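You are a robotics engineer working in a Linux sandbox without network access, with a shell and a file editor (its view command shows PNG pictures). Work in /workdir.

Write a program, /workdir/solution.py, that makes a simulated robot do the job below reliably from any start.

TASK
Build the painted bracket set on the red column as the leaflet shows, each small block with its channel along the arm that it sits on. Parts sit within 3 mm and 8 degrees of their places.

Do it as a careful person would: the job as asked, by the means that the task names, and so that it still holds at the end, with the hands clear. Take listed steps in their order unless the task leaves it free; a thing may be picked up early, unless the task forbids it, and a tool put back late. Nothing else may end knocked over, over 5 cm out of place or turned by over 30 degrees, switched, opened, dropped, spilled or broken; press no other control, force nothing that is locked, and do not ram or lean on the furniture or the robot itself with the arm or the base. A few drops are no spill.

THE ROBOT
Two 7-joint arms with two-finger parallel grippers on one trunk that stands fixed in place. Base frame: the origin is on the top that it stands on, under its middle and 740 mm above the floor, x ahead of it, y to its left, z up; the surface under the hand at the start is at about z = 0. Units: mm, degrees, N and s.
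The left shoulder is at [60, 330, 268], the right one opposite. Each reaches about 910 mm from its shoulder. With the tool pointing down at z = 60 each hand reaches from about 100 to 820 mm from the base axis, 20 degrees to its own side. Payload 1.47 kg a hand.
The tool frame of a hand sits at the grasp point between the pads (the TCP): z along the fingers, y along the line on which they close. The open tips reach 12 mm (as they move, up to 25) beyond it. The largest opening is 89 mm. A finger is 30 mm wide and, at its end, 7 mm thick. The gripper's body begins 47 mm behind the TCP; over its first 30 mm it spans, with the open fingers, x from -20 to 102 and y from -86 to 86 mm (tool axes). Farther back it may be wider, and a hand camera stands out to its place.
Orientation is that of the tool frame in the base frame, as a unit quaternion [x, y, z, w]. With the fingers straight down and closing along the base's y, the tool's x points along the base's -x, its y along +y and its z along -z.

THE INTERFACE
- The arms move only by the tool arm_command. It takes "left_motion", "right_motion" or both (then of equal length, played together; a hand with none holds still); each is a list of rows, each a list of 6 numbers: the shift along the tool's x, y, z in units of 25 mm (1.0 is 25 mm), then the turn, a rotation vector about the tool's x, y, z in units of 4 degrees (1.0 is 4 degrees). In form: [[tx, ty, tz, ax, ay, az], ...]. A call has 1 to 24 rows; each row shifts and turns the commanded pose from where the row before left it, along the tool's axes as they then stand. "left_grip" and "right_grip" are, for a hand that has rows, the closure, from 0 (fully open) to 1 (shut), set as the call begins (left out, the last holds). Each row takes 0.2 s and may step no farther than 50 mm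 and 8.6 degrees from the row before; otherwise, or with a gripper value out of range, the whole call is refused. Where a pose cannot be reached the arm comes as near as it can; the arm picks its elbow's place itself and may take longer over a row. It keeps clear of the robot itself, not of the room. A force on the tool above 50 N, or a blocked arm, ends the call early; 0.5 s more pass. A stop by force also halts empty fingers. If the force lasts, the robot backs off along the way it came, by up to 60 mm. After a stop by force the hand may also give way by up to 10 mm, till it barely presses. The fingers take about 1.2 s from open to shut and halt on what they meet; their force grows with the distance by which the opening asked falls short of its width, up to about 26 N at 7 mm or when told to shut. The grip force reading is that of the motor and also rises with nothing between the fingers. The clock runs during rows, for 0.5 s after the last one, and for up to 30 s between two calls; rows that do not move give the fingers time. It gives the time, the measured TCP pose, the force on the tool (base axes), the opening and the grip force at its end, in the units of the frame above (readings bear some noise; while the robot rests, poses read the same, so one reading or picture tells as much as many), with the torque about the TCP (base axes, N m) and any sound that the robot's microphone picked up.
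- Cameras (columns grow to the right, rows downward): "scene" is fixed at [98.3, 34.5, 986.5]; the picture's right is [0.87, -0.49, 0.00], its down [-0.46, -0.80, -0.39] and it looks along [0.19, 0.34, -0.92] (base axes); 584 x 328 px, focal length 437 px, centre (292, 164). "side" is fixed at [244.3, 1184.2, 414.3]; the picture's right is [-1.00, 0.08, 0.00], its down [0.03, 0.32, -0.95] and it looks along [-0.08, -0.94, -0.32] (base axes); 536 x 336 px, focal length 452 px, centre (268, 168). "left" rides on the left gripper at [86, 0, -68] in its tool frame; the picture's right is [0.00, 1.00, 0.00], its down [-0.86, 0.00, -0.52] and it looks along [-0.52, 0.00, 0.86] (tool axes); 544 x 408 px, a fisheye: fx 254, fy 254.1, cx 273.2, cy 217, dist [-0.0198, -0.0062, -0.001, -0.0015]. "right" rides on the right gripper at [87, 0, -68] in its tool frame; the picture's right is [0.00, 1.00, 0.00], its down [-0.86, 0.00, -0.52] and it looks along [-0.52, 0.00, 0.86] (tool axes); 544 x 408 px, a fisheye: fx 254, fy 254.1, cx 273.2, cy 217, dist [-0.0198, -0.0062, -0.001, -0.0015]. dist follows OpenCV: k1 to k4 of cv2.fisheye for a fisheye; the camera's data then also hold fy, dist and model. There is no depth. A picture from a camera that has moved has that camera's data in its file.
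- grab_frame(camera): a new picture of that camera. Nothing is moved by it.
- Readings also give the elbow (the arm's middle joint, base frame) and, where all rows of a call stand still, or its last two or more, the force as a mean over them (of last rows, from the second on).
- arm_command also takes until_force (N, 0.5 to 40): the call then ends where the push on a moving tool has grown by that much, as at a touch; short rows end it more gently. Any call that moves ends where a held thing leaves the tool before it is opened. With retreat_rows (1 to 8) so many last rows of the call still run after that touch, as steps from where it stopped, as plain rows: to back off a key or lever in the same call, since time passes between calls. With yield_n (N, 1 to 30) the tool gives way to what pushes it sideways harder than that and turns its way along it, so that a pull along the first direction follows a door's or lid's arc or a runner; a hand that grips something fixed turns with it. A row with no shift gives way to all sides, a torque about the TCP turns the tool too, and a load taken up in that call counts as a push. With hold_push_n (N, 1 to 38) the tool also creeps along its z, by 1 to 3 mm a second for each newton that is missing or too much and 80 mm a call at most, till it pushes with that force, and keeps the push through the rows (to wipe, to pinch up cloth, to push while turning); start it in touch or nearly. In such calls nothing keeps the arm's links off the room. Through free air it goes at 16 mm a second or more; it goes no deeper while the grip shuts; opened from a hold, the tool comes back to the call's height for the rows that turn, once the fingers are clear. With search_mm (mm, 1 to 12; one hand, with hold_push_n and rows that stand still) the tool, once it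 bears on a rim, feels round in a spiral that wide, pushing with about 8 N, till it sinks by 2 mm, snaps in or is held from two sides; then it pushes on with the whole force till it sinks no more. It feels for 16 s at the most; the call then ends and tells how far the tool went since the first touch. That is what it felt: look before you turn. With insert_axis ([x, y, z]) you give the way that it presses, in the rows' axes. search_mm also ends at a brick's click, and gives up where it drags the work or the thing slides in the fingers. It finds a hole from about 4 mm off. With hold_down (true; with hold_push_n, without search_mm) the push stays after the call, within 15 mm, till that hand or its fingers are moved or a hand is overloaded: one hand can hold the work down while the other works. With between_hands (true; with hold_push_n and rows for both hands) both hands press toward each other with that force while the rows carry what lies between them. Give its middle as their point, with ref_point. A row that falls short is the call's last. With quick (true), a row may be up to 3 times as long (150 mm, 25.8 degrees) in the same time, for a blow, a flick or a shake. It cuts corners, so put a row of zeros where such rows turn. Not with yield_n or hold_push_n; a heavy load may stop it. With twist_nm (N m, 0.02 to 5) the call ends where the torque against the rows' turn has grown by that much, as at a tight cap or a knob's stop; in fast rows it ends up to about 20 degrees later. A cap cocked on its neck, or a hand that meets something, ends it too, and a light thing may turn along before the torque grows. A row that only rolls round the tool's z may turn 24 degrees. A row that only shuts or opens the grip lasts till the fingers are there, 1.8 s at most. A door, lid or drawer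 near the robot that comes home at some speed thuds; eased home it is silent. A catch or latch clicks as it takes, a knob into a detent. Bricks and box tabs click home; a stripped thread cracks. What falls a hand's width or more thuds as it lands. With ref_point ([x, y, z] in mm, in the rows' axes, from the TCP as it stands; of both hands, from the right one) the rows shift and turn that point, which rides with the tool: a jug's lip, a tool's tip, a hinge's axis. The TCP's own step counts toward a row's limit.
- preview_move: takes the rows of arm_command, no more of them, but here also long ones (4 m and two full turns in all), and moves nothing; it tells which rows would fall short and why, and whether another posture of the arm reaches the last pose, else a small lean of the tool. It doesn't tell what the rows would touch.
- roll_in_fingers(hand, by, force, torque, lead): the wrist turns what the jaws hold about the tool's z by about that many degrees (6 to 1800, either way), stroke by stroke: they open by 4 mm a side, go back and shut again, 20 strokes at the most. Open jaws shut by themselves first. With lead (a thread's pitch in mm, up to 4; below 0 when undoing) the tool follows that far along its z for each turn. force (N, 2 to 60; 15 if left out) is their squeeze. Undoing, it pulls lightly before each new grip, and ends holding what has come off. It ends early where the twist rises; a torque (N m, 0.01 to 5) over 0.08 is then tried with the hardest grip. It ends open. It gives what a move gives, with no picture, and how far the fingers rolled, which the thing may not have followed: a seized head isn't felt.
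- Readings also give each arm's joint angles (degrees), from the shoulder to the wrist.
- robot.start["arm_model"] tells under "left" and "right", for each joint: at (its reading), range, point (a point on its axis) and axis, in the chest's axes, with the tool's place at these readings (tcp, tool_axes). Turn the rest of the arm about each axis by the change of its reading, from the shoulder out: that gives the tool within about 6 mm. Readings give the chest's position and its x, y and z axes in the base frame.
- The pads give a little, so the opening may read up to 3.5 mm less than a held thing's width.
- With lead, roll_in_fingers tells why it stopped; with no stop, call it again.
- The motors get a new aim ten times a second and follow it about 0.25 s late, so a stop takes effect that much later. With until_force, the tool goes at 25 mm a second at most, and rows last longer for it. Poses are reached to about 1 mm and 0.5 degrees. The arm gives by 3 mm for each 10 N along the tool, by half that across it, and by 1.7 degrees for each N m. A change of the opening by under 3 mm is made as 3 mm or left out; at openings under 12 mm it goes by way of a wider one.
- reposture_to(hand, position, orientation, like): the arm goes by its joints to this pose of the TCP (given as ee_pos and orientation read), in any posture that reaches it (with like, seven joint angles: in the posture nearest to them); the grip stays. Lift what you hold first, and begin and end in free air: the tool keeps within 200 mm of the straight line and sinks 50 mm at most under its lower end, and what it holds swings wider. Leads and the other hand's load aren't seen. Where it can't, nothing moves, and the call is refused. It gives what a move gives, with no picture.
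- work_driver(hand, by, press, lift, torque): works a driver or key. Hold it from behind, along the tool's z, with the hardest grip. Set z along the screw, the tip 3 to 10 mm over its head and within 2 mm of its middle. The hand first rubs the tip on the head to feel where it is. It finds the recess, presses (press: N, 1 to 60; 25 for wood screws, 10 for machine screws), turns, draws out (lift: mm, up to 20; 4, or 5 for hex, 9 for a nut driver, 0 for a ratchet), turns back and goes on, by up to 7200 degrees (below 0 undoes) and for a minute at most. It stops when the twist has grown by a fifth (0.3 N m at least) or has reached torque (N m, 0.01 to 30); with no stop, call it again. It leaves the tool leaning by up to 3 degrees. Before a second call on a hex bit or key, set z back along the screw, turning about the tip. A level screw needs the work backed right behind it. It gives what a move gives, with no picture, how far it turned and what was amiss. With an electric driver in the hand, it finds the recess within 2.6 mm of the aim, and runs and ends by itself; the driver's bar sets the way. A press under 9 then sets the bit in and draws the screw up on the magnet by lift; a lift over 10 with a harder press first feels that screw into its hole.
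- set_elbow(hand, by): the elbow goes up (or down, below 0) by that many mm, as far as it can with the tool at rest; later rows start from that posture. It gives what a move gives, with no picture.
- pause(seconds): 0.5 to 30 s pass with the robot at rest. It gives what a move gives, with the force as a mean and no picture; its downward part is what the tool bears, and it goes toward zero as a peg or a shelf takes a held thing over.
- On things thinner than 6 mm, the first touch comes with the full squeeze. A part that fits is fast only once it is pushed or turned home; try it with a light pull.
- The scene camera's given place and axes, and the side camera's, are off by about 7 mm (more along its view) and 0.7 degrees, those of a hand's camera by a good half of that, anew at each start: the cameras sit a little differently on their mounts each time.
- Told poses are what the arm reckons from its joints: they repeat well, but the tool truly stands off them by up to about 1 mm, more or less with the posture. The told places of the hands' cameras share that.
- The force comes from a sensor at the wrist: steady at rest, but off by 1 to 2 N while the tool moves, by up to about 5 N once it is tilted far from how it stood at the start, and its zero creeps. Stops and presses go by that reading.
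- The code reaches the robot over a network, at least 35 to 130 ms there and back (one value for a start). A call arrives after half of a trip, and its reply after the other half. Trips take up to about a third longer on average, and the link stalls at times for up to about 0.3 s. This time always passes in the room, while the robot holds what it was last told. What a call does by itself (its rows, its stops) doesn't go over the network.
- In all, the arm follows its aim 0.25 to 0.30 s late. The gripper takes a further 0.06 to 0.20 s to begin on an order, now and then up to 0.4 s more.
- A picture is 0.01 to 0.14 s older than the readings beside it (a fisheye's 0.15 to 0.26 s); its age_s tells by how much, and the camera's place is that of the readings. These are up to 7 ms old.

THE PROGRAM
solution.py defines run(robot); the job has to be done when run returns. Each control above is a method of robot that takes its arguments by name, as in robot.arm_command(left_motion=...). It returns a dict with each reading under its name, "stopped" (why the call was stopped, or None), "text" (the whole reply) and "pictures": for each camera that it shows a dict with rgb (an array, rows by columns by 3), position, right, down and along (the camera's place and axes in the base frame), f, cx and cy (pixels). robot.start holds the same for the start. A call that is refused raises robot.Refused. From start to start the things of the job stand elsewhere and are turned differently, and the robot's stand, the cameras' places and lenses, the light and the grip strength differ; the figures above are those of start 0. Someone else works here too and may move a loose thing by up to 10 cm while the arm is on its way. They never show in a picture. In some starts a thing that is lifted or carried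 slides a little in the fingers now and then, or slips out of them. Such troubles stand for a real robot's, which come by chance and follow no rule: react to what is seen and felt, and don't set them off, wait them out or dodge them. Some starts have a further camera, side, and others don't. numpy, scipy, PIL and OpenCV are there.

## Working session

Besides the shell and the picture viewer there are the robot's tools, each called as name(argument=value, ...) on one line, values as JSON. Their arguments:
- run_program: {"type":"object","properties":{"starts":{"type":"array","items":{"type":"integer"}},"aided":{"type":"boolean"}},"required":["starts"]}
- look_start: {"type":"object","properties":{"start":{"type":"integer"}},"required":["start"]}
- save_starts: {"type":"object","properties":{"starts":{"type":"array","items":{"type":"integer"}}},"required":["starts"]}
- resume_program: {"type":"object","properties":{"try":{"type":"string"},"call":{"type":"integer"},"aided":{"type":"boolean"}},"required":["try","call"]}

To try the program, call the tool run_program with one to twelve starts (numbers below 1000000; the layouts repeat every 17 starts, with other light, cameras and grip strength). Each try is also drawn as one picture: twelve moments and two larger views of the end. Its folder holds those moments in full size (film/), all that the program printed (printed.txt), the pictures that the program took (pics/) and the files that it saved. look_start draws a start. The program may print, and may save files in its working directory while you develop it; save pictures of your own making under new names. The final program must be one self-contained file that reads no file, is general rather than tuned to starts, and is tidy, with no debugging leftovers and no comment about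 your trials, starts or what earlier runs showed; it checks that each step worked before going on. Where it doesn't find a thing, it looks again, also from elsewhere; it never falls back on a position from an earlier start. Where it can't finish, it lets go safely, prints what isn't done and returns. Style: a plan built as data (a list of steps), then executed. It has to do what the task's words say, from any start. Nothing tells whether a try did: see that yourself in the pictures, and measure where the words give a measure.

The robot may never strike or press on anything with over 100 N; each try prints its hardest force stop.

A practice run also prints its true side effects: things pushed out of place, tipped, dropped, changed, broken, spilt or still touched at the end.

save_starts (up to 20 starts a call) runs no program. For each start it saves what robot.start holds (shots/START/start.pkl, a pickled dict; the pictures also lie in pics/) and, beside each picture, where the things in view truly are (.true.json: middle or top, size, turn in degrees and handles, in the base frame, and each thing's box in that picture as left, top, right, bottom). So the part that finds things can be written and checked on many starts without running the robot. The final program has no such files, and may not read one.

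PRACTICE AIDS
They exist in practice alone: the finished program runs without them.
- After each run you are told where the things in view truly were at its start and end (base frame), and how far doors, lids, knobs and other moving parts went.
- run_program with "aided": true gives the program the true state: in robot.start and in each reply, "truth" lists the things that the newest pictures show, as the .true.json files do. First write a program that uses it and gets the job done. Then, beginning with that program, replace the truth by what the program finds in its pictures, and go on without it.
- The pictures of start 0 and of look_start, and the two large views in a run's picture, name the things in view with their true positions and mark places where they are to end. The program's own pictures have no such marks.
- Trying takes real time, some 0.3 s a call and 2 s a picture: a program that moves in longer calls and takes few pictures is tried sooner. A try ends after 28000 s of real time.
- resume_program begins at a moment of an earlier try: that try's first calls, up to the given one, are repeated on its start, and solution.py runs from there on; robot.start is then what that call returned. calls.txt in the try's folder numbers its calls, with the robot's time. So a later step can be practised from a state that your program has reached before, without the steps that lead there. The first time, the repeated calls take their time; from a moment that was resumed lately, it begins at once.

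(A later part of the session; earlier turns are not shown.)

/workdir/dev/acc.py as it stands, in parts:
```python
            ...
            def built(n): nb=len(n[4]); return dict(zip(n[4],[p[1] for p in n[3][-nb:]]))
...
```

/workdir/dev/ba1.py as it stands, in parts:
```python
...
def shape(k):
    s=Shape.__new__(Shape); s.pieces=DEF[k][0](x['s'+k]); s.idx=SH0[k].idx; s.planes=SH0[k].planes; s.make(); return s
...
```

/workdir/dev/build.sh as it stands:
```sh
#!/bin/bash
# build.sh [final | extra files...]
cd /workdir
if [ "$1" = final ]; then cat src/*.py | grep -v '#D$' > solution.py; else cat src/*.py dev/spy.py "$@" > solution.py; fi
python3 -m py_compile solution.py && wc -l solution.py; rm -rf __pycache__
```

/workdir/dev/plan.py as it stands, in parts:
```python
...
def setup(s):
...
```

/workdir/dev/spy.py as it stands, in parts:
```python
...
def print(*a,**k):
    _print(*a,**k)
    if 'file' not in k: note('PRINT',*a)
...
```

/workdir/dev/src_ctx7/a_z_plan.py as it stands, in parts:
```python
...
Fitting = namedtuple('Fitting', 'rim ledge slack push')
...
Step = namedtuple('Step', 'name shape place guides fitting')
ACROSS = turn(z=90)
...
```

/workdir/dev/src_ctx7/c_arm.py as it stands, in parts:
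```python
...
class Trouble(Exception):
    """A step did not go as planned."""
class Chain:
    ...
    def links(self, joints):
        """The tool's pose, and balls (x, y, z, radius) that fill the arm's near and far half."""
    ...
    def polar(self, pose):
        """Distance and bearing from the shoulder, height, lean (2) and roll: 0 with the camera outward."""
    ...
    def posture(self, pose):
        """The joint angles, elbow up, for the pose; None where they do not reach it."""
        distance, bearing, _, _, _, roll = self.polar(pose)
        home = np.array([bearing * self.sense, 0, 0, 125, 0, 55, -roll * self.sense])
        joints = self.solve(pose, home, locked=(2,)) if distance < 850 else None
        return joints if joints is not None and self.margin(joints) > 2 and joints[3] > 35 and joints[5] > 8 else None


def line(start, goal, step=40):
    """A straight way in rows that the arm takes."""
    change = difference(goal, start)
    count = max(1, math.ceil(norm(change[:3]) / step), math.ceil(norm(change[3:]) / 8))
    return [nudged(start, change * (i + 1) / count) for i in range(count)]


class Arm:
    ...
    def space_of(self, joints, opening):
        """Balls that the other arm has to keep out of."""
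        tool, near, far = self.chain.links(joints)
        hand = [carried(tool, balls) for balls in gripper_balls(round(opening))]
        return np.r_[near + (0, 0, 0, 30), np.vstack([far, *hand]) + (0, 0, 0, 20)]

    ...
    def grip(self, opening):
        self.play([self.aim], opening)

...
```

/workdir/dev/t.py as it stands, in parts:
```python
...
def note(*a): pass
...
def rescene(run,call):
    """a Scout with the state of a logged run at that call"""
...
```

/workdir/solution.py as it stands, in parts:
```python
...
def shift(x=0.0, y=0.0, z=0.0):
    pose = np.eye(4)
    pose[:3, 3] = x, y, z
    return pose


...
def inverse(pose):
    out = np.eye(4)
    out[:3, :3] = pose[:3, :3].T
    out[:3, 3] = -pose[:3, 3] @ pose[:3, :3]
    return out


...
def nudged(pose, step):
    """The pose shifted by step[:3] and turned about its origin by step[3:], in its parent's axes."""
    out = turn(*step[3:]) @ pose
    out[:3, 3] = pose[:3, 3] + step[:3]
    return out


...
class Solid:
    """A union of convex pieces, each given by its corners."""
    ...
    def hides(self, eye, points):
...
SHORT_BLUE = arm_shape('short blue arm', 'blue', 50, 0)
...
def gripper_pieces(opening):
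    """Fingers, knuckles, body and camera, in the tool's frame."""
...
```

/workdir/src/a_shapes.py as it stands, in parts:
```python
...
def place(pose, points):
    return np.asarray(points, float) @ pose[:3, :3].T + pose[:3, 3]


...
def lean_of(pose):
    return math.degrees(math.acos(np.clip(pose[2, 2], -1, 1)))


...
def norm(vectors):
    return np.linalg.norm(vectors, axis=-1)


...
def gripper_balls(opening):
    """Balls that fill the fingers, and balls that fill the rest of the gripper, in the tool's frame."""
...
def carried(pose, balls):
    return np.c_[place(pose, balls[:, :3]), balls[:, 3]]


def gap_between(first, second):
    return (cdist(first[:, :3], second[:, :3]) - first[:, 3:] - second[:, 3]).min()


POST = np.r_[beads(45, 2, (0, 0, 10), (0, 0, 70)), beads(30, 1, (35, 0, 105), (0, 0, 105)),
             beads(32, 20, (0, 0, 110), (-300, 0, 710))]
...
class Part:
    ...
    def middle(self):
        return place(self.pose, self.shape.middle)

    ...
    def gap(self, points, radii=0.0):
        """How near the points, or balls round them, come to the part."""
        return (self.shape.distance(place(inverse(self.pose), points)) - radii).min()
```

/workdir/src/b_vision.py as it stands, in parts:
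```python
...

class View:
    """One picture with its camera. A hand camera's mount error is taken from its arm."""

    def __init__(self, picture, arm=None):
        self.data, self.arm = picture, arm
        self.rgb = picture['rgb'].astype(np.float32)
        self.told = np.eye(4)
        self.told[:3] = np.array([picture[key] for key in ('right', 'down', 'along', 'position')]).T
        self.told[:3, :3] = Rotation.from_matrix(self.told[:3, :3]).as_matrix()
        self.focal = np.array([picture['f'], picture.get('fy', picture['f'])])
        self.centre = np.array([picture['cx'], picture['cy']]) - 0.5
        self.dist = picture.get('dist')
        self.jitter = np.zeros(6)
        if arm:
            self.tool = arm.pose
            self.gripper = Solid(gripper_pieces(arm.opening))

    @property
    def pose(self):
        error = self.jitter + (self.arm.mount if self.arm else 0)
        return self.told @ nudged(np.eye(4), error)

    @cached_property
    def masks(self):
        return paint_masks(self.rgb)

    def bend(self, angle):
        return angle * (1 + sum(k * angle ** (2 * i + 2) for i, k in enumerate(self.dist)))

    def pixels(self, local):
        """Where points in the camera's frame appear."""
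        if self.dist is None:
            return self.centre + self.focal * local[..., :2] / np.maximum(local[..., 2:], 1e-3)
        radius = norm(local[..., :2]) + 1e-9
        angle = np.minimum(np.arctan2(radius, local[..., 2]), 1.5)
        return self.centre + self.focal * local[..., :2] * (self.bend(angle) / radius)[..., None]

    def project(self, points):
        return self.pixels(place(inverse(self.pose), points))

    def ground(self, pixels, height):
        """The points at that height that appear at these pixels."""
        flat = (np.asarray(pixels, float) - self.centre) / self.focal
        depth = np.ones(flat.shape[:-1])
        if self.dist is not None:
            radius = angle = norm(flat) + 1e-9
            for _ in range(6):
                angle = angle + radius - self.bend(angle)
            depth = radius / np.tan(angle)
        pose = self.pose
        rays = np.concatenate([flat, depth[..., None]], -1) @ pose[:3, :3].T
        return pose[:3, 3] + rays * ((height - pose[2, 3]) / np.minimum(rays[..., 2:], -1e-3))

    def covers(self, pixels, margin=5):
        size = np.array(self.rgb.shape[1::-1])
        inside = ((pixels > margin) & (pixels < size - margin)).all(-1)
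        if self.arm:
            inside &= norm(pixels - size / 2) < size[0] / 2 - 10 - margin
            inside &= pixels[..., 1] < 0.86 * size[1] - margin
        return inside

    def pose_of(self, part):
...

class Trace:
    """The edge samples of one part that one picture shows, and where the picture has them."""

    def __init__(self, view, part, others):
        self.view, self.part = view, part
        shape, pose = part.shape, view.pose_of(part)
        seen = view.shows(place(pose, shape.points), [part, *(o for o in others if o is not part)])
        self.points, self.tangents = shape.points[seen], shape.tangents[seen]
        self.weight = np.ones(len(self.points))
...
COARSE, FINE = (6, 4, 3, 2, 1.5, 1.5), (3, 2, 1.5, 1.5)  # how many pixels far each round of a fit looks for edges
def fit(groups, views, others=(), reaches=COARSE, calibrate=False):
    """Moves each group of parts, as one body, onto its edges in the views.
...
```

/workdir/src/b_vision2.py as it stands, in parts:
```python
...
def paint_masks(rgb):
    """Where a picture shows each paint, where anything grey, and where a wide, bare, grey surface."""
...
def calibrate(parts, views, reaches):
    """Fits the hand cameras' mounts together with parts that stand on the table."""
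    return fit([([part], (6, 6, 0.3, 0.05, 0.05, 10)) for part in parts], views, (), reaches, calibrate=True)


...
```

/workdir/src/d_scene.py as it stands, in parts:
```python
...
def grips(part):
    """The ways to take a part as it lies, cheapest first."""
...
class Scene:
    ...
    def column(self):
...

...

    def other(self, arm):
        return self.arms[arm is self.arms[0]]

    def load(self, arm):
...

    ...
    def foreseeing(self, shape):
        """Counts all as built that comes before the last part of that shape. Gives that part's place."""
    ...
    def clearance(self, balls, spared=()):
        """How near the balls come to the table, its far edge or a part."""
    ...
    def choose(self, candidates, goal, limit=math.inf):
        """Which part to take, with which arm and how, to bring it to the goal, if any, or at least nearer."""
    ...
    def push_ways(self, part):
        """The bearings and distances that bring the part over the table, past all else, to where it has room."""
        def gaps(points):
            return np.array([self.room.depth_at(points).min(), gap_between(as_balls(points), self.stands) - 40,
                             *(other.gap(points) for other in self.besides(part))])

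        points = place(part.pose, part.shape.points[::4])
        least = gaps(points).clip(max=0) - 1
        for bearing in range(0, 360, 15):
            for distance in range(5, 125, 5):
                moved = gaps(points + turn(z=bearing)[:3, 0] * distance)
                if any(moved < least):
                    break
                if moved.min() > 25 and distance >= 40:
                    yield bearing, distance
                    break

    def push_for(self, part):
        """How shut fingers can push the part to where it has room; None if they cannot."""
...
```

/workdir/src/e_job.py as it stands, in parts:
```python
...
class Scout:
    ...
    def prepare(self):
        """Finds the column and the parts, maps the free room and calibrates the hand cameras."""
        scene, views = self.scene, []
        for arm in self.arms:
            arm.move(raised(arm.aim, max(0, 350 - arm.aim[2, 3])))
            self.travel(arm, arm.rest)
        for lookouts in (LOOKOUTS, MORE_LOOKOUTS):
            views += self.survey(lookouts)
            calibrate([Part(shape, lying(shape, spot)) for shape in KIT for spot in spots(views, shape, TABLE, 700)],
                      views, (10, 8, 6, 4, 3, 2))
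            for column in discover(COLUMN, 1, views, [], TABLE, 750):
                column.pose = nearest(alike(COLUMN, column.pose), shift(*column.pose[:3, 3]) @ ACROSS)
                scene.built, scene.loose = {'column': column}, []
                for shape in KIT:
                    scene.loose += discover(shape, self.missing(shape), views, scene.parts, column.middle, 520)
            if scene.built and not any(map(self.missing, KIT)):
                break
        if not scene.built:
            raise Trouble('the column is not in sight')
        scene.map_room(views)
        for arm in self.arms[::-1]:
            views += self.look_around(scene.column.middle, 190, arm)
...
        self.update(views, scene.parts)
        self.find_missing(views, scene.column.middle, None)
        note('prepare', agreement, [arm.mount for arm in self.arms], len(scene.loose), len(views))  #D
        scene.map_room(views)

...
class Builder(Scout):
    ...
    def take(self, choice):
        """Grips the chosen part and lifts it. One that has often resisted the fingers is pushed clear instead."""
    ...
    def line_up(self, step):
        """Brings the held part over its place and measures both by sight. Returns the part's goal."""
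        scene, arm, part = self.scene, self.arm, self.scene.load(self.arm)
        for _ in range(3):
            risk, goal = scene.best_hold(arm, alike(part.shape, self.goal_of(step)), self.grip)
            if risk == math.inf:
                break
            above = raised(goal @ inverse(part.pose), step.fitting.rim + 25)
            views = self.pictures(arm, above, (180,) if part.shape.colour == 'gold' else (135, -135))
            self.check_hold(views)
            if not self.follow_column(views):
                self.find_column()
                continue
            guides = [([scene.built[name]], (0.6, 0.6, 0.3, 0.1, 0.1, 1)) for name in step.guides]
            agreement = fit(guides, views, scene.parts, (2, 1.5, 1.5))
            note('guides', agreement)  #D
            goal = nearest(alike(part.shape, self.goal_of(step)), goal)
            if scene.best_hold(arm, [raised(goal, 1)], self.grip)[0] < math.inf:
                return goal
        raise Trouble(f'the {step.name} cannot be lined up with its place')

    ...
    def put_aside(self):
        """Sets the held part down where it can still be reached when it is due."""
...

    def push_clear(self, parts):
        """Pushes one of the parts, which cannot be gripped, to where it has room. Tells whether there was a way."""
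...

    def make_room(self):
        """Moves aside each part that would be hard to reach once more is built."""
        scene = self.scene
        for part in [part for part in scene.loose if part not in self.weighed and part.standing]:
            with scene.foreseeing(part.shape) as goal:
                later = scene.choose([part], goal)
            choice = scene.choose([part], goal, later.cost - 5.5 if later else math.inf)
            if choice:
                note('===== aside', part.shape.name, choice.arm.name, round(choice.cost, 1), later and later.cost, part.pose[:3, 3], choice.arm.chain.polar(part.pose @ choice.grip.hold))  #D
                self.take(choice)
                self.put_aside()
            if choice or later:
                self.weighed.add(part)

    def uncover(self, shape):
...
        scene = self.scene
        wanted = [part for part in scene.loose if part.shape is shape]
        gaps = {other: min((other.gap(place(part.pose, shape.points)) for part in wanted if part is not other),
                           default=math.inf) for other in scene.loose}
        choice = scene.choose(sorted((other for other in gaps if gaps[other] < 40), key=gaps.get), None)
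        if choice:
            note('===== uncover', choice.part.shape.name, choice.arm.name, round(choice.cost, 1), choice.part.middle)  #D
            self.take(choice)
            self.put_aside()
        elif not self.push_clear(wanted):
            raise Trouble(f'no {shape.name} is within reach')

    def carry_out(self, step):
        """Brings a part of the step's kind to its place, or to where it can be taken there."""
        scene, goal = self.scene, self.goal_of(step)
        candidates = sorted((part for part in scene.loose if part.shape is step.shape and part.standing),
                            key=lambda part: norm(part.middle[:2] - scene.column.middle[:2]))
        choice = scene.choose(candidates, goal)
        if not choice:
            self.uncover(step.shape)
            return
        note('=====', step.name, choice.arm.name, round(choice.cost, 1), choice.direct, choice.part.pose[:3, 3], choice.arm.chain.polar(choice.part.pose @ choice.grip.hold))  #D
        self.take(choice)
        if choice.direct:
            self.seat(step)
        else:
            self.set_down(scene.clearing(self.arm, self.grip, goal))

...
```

```bash
cd /workdir && cat > /tmp/p9.py <<'EOF'
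exec(open('/workdir/dev/t.py').read())
import time
for run,call in (('028_start111',600),('028_start112',945),('028_start117',296)):
    B,S,V,C,N=rescene(run,call); print(run,list(S.built)[-1],S.column.middle)
    for p in S.loose:
        if not p.standing or norm(p.middle[:2])<90:
            t=time.time(); c=S.choose([p],None); print(p.shape.name,p.middle,round(lean_of(p.pose)), c and (c.cost,c.arm.chain.polar(p.pose@c.grip.hold)), list(S.push_ways(p)))
            u=S.push_for(p); print('  push',round(time.time()-t), u and (u.cost,u.arm.name,u.arm.chain.polar(u.start),place(u.start,[0,0,24]),place(u.end,[0,0,24])))
            out=[]
            for g,A in itertools.product(grips(p),B.arms):
                pose=p.pose@g.hold; j=A.chain.posture(pose)
                if j is None: continue
                tool,near,far=A.chain.links(j); f,b=(carried(tool,x) for x in gripper_balls(round(g.opening)))
                v=[gap_between(np.r_[f,b],near)-28,gap_between(f,POST)-14,gap_between(np.r_[b,far],POST)-14,gap_between(np.r_[f,b,far],S.other(A).space),S.clearance(f,[p])-.3,S.clearance(np.r_[b,far],[p])-2]
                out.append((min(v),np.round(v),A.name,A.chain.polar(pose).round()))
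            for o in sorted(out,key=lambda o:-o[0])[:3]: print('    ',*o[1:])
EOF
OMP_NUM_THREADS=1 python3 /tmp/p9.py; grep -il "post\|stand\b" runs/02[4-8]*/notes.txt | head -3; grep -h "text arm_command" runs/02[4-8]*/notes.txt | grep -v "heard\|held thing" | cut -c1-260 | sed 's/^\[[0-9]* t[0-9]*\]//' | sort | uniq -c | sort -rn | head -6
```

```text
028_start111 short blue arm [252.2  -54.78  69.12]
small block [70.51 22.51 11.15] 0 None [(0, 60), (45, 60), (60, 65), (75, 75), (90, 85), (105, 100), (285, 110), (300, 90), (315, 80), (330, 70), (345, 65)]
  push 2 (np.float64(16.105946835706284), 'right', array([390.53,  91.15,  33.27, -35.  ,  -0.  ,  43.85]), array([42.32, 50.91, 13.61]), array([107.37, -14.15,  13.61]))
     [105.  -5.  -3. 249.   7.  39.] left [293. -86.  32.  -0. -45. -35.]
     [251.  -5.  -3.  26.   7.  39.] right [368.  87.  32.  -0. -45. 152.]
     [112.  -7.  13. 248.   7.  19.] left [296. -87.  33.   0.  35. 145.]
028_start112 lower block 2 [277.68 -17.09  68.43]
small block [ 56.18 -34.41  13.59] 65 None [(0, 85), (15, 80), (30, 90), (45, 100), (345, 105)]
  push 1 None
     [181. -19.  -3. 186.   3.  -7.] left [355. -88.  29.   4. -55. -51.]
     [188. -19.  -3. 132.   3. -15.] right [305.  88.  29.   4. -55. 132.]
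     [182. -20.  -6. 184.   1.  -7.] left [357. -89.  27.   4. -55. -50.]
028_start117 cap block [327.62 400.38  69.39]
short green arm [239.42 401.86   9.78] 99 None []
  push 0 None
     [403. 344. 172.   2.  -8.  -7.] right [ 722.   75.   34.    9.   19. -165.]
     [403. 344. 172.   2.  -8.  -7.] right [722.  75.  34.  -9. -19.  15.]
     [ 50. 344. 292. 394.  -8.  -7.] left [185.  12.  34.  -9. -19.  79.]
runs/024_start75/notes.txt
runs/024_start78/notes.txt
runs/026_start109/notes.txt
      1    text arm_command [stopped in row 11 (left hand): the force on the tool passed its limit at 50 N (the readings are from after the stop); the commanded pose is now the measured one]
```

```bash
cd /workdir && python3 - <<'EOF'
p='src/d_scene.py'; s=open(p).read()
s=s.replace("for distance in range(5, 125, 5):","for distance in range(5, 190, 5):")
open(p,'w').write(s)
p='src/e_job.py'; s=open(p).read()
old=s[s.index("    def make_room(self):"):s.index("    def carry_out(self")]
s=s.replace(old,'''    def make_room(self):
        """Moves aside each part that would be hard to reach once more is built."""
        scene = self.scene
        for part in [part for part in scene.loose if part not in self.weighed and part.standing]:
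            with scene.foreseeing(part.shape) as goal:
                later = scene.choose([part], goal)
            choice = scene.choose([part], goal, later.cost - 5.5 if later else math.inf)
            if choice:
                note('===== aside', part.shape.name, choice.arm.name, round(choice.cost, 1), later and later.cost, part.pose[:3, 3], choice.arm.chain.polar(part.pose @ choice.grip.hold))  #D
                self.take(choice)
                self.put_aside()
            if choice or later:
                self.weighed.add(part)
            elif not scene.neighbours([part], 60) and self.push_clear([part]):
                return

    def uncover(self, shape):
        """Makes room for the fingers at a loose part of that shape: moves a neighbour aside, or the part itself."""
        wanted = [part for part in self.scene.loose if part.shape is shape]
        choice = self.scene.choose(self.scene.neighbours(wanted, 40), None)
        if choice:
            note('===== uncover', choice.part.shape.name, choice.arm.name, round(choice.cost, 1), choice.part.middle)  #D
            self.take(choice)
            self.put_aside()
        elif not self.push_clear(wanted):
            raise Trouble(f'no {shape.name} is within reach')

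''')
open(p,'w').write(s)
p='src/d_scene.py'; s=open(p).read()
s=s.replace('''    def other(self, arm):
''','''    def neighbours(self, parts, reach):
        """The loose parts within that reach of one of these, nearest first."""
        gaps = {other: min((other.gap(place(part.pose, part.shape.points)) for part in parts if part is not other),
                           default=math.inf) for other in self.loose}
        return sorted((other for other in gaps if gaps[other] < reach), key=gaps.get)

    def other(self, arm):
''')
open(p,'w').write(s)
EOF
cat > /tmp/p10.py <<'EOF'
exec(open('/workdir/dev/plan.py').read().rsplit("if __name__",1)[0])
for s in range(17):
    S,arms,col=setup(s); out=[]
    for part in S.loose:
        with S.foreseeing(part.shape) as goal: later=S.choose([part],goal)
        if not later:
            now=S.choose([part],goal); out.append((part.shape.name,part.middle.round().tolist(),now and round(now.cost,1),[(o.shape.name,round(o.gap(place(part.pose,part.shape.points)))) for o in S.neighbours([part],80)]))
    print(s,out)
EOF
OMP_NUM_THREADS=1 python3 /tmp/p10.py | grep -v "\[\]$" ; sed -i 's/^for run,call in .*/for run,call in (("028_start117",296),("028_start117",500)):/' /tmp/p9.py; OMP_NUM_THREADS=1 python3 /tmp/p9.py | grep -v "^     "
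```

```text
0 [('small block', [192.0, 333.0, 10.0], np.float64(4.6), [('small block', 65)])]
7 [('small block', [159.0, 375.0, 10.0], np.float64(11.0), [('small block', 36), ('small block', 46), ('small block', 50)])]
10 [('small block', [110.0, -20.0, 10.0], np.float64(2.7), [('small block', 8), ('small block', 37)])]
15 [('small block', [207.0, 364.0, 10.0], np.float64(6.7), [('long green arm', 26), ('small block', 40), ('small block', 68)])]
028_start117 cap block [327.62 400.38  69.39]
short green arm [239.42 401.86   9.78] 99 None []
  push 0 None
028_start117 cap block [327.84 400.27  69.56]
short green arm [239.64 401.63   9.31] 97 None [(210, 40), (225, 40), (240, 40)]
  push 1 None
```

```bash
cd /workdir && dev/build.sh final && awk 'length>120{print FILENAME":"FNR": "length": "$0}' solution.py; python3 -m pyflakes solution.py 2>&1 | head; python3 - <<'EOF'
import ast,re,collections
src=open('/workdir/solution.py').read(); tree=ast.parse(src)
names=collections.Counter(re.findall(r'\w+',src))
for n in ast.walk(tree):
    if isinstance(n,(ast.FunctionDef,ast.ClassDef)) and names[n.name]<2: print('unused def',n.name)
for n in tree.body:
    if isinstance(n,ast.Assign):
        for t in ast.walk(n.targets[0]):
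            if isinstance(t,ast.Name) and names[t.id]<2: print('unused const',t.id)
    if isinstance(n,(ast.Import,ast.ImportFrom)):
        for a in n.names:
            if names[(a.asname or a.name)]<2: print('unused import',a.name)
for f in ast.walk(tree):
    if isinstance(f,ast.FunctionDef):
        st={x.id for x in ast.walk(f) if isinstance(x,ast.Name) and isinstance(x.ctx,ast.Store)}|{a.arg for a in f.args.args}
        ld={x.id for x in ast.walk(f) if isinstance(x,ast.Name) and isinstance(x.ctx,ast.Load)}
        if st-ld-{'_','self'}: print(f.name,st-ld)
attrs=collections.Counter((x.attr,type(x.ctx).__name__) for x in ast.walk(tree) if isinstance(x,ast.Attribute))
print('attrs never read',[a for a,c in attrs if c=='Store' and (a,'Load') not in attrs])
EOF
grep -n "note\|#D\|os\.\|environ" solution.py
```

```text
1977 solution.py
solution.py:292: 121:     Step('short blue arm', SHORT_BLUE, ACROSS @ shift(z=146.2), ['cap block', 'short green arm'], Fitting(26, 10, 5, 3)),
solution.py:427: 123:         self.offsets = offsets[best] + (step / 2 * (before - after) / (before - 2 * peak + after - 1e-9)).clip(-step, step)
solution.py:715: 124:         offsets = [np.cross(cells - a, (b - a) / norm(b - a)) for a, b in itertools.combinations(samples, 2) if any(a != b)]
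solution.py:723: 121:     """Poses that sample the ways in which the shape can fill the lump: in the air and, if that is near, on the table."""
solution.py:787: 122:         rough = [(fit([([part], (8, 8, 8, 15, 15, 15))], views[:3], others, (12, 8, 5, 3, 2))[0], part) for part in parts]
solution.py:911: 123:         return np.array([math.hypot(x, y), bearing, pose[2, 3], *lean, math.degrees(math.atan2(level[1, 0], level[0, 0]))])
solution.py:956: 122:         self.space = self.space_of(self.readings[f'{self.name}_joint angles'] if joints is None else joints, self.opening)
solution.py:1341: 125:         return max(tops, key=lambda top: min(20, *(self.clearance(carried(pose, balls)) for pose in line(arm.aim, top, 20))))
python3.13: No module named pyflakes
unused def run
unused def ground
lying {'shape'}
prepare {'agreement'}
line_up {'agreement', '_'}
attrs never read ['data']
```

```bash
cd /workdir && python3 - <<'EOF'
import glob,json,collections
c=collections.Counter(); f=[]
for p in glob.glob('shots/*/pics/*_left.json')+glob.glob('shots/*/pics/*_right.json')+glob.glob('runs/*/pics/000_left.json')+glob.glob('runs/*/pics/00[0-3]_right.json'):
    d=json.load(open(p)); c[(d.get('model'),len(d.get('dist') or []))]+=1; f.append(d['f'])
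print(c,min(f),max(f))
EOF
grep -n "lying(\|self.arm\b" src/b_vision*.py src/e_job.py | grep -v "^src/e_job.py.*self.arm" ; grep -n "lying(" src/e_job.py
```

```text
Counter({('fisheye', 4): 224}) 254.0 254.0
src/b_vision.py:9:        self.data, self.arm = picture, arm
src/b_vision.py:24:        error = self.jitter + (self.arm.mount if self.arm else 0)
src/b_vision.py:61:        if self.arm:
src/b_vision.py:75:        for solid, pose in solids + ([(self.gripper, self.tool)] if self.arm else []):
src/b_vision2.py:80:def lying(shape, spot, yaw=0.0):
src/b_vision2.py:105:    return best_fit(shape, [lying(shape, spot, yaw) for yaw in range(0, shape.period, stride)],
src/b_vision2.py:131:              if not any(overlap(part, Part(shape, lying(shape, spot))) for part in known if part.shape is shape)]
src/e_job.py:99:            calibrate([Part(shape, lying(shape, spot)) for shape in KIT for spot in spots(views, shape, TABLE, 700)],
99:            calibrate([Part(shape, lying(shape, spot)) for shape in KIT for spot in spots(views, shape, TABLE, 700)],
```

```bash
cd /workdir && python3 - <<'EOF'
def edit(p,*pairs):
    s=open(p).read()
    for a,b in pairs:
        assert s.count(a)>=1,(p,a)
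        s=s.replace(a,b)
    open(p,'w').write(s)
s=open('src/b_vision.py').read()
old=s[s.index('class View:'):s.index('class Trace:')]
edit('src/b_vision.py',(old,'''class View:
    """One picture of a hand's fisheye camera. The error of the camera's mount is taken from its arm."""

    def __init__(self, picture, arm):
        self.arm, self.tool, self.gripper = arm, arm.pose, Solid(gripper_pieces(arm.opening))
        self.data = picture  #D
        self.rgb = picture['rgb'].astype(np.float32)
        self.told = np.eye(4)
        self.told[:3] = np.array([picture[key] for key in ('right', 'down', 'along', 'position')]).T
        self.told[:3, :3] = Rotation.from_matrix(self.told[:3, :3]).as_matrix()
        self.focal = np.array([picture['f'], picture['fy']])
        self.centre = np.array([picture['cx'], picture['cy']]) - 0.5
        self.dist = picture['dist']
        self.jitter = np.zeros(6)

    @property
    def pose(self):
        return self.told @ nudged(np.eye(4), self.jitter + self.arm.mount)

    @cached_property
    def masks(self):
        return paint_masks(self.rgb)

    def pixels(self, local):
        """Where points in the camera's frame appear."""
        radius = norm(local[..., :2]) + 1e-9
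        angle = np.minimum(np.arctan2(radius, local[..., 2]), 1.5)
        bent = angle * (1 + sum(k * angle ** (2 * i + 2) for i, k in enumerate(self.dist)))
        return self.centre + self.focal * local[..., :2] * (bent / radius)[..., None]

    def project(self, points):
        return self.pixels(place(inverse(self.pose), points))

    def covers(self, pixels, margin=5):
        """Which pixels lie in the lens's circle and above the gripper's body."""
        size = np.array(self.rgb.shape[1::-1])
        return (((pixels > margin) & (pixels < size * (1, 0.86) - margin)).all(-1)
                & (norm(pixels - size / 2) < size[0] / 2 - 10 - margin))

    def pose_of(self, part):
        """The part's pose in the base frame when the picture was taken."""
        return self.tool @ part.pose if part.holder else part.pose

    def shows(self, points, others=()):
        """Which points lie in the picture and are hidden by neither the gripper nor the others."""
        eye = self.pose[:3, 3]
        seen = self.covers(self.project(points))
        for solid, pose in [*((other.shape, self.pose_of(other)) for other in others), (self.gripper, self.tool)]:
            back = inverse(pose)
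            seen[seen] = ~solid.hides(place(back, eye), place(back, points[seen]))
        return seen


'''),
("""        self.offsets = offsets[best] + (step / 2 * (before - after) / (before - 2 * peak + after - 1e-9)).clip(-step, step)
""","""        vertex = step / 2 * (before - after) / (before - 2 * peak + after - 1e-9)
        self.offsets = offsets[best] + vertex.clip(-step, step)
"""))
edit('src/a_z_plan.py',("""    Step('short blue arm', SHORT_BLUE, ACROSS @ shift(z=146.2), ['cap block', 'short green arm'], Fitting(26, 10, 5, 3)),
""","""    Step('short blue arm', SHORT_BLUE, ACROSS @ shift(z=146.2), ['cap block', 'short green arm'],
         Fitting(26, 10, 5, 3)),
"""))
edit('src/b_vision2.py',
('''def lying(shape, spot, yaw=0.0):
    """The pose of the shape standing at the spot, turned by yaw against it."""''','''def pose_at(spot, yaw=0.0):
    """The pose of a part that stands at the spot, turned by yaw against it."""'''),
("lying(shape, spot, yaw)","pose_at(spot, yaw)"),("lying(shape, spot)","pose_at(spot)"),
("""        offsets = [np.cross(cells - a, (b - a) / norm(b - a)) for a, b in itertools.combinations(samples, 2) if any(a != b)]
""","""        offsets = [np.cross(cells - a, (b - a) / norm(b - a))
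                   for a, b in itertools.combinations(samples, 2) if any(a != b)]
"""),
('"""Poses that sample the ways in which the shape can fill the lump: in the air and, if that is near, on the table."""','"""Poses that sample the ways in which the shape can fill the lump, on the table or above it."""'),
("""        rough = [(fit([([part], (8, 8, 8, 15, 15, 15))], views[:3], others, (12, 8, 5, 3, 2))[0], part) for part in parts]
""","""        rough = [(fit([([part], (8, 8, 8, 15, 15, 15))], views[:3], others, (12, 8, 5, 3, 2))[0], part)
                 for part in parts]
"""))
edit('src/c_arm.py',
("""        return np.array([math.hypot(x, y), bearing, pose[2, 3], *lean, math.degrees(math.atan2(level[1, 0], level[0, 0]))])
""","""        roll = math.degrees(math.atan2(level[1, 0], level[0, 0]))
        return np.array([math.hypot(x, y), bearing, pose[2, 3], *lean, roll])
"""),
("""        self.space = self.space_of(self.readings[f'{self.name}_joint angles'] if joints is None else joints, self.opening)
""","""        joints = self.readings[f'{self.name}_joint angles'] if joints is None else joints
        self.space = self.space_of(joints, self.opening)
"""))
edit('src/d_scene.py',
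("""        return max(tops, key=lambda top: min(20, *(self.clearance(carried(pose, balls)) for pose in line(arm.aim, top, 20))))
""","""        gaps = [min(20, *(self.clearance(carried(pose, balls)) for pose in line(arm.aim, top, 20))) for top in tops]
        return tops[np.argmax(gaps)]
"""))
edit('src/e_job.py',("lying(shape, spot)","pose_at(spot)"),
("        agreement = calibrate(scene.parts, views, FINE)\n","        calibrate(scene.parts, views, FINE)\n"),
("note('prepare', agreement, ","note('prepare', "),
("            agreement = fit(guides, views, scene.parts, (2, 1.5, 1.5))\n            note('guides', agreement)  #D\n","            fit(guides, views, scene.parts, FINE[1:])\n"))
edit('src/b_vision2.py',("    return fit([([part], (6, 6, 0.3, 0.05, 0.05, 10)) for part in parts], views, (), reaches, calibrate=True)","    fit([([part], (6, 6, 0.3, 0.05, 0.05, 10)) for part in parts], views, (), reaches, calibrate=True)"))
EOF
dev/build.sh final && awk 'length>120{print FILENAME":"FNR": "length": "$0}' solution.py; grep -n "#" solution.py | cut -c1-160; OMP_NUM_THREADS=1 python3 dev/evfind.py 0 1 '111_837|68_399'; cp -r src dev/src_final1
```

```text
1960 solution.py
20:# ---------------------------------------------------------------- poses
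89:# ---------------------------------------------------------------- shapes
252:NEAR_EDGE, FAR_EDGE = -50, 725  # the depth of the table; a wall may stand behind it
279:# ---------------------------------------------------------------- the plan
281:# A fitting: from how high over its seat a part may meet its guides, the lowest height at which it can be caught
282:# on them, the height under which it counts as seated, and how hard it may be pushed without tipping what is built.
286:# A step: which part, its place in the column's frame, and the parts that guide it there.
311:# ---------------------------------------------------------------- pictures and edge fitting
432:COARSE, FINE = (6, 4, 3, 2, 1.5, 1.5), (3, 2, 1.5, 1.5)  # how many pixels far each round of a fit looks for edges
488:# ---------------------------------------------------------------- finding things
821:# ---------------------------------------------------------------- the arms
1035:# ---------------------------------------------------------------- planning
1037:# A grip: the tool's pose in the part's frame, the part's width between the pads, the opening to take it with,
1038:# and the pose in which it can set the part down.
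1043:# For each shape: its width between the pads, and (offset toward the camera, height of the tips, cost).
1384:# ---------------------------------------------------------------- keeping track of things
1386:# Where each hand looks from: distance and bearing from its shoulder, and the camera's side.
1648:# ---------------------------------------------------------------- building
1650:# Where a part is tried when it does not go in at once: toward the camera and across.
024/68_399 small block z11 t0 early 3/5 fine 4 5s
027/111_837 long blue a z228 t8 early 2/1 fine 3 5s
```

```bash
cd /workdir && wc -l solution.py && md5sum solution.py && ls && python -c "import ast;ast.parse(open('solution.py').read());print('ok')"
```

```text
1960 solution.py
13f3b5dfd274fe39d32a055760e826c8  solution.py
dev
pics
runs
shots
solution.py
src
start0
v
ok
```

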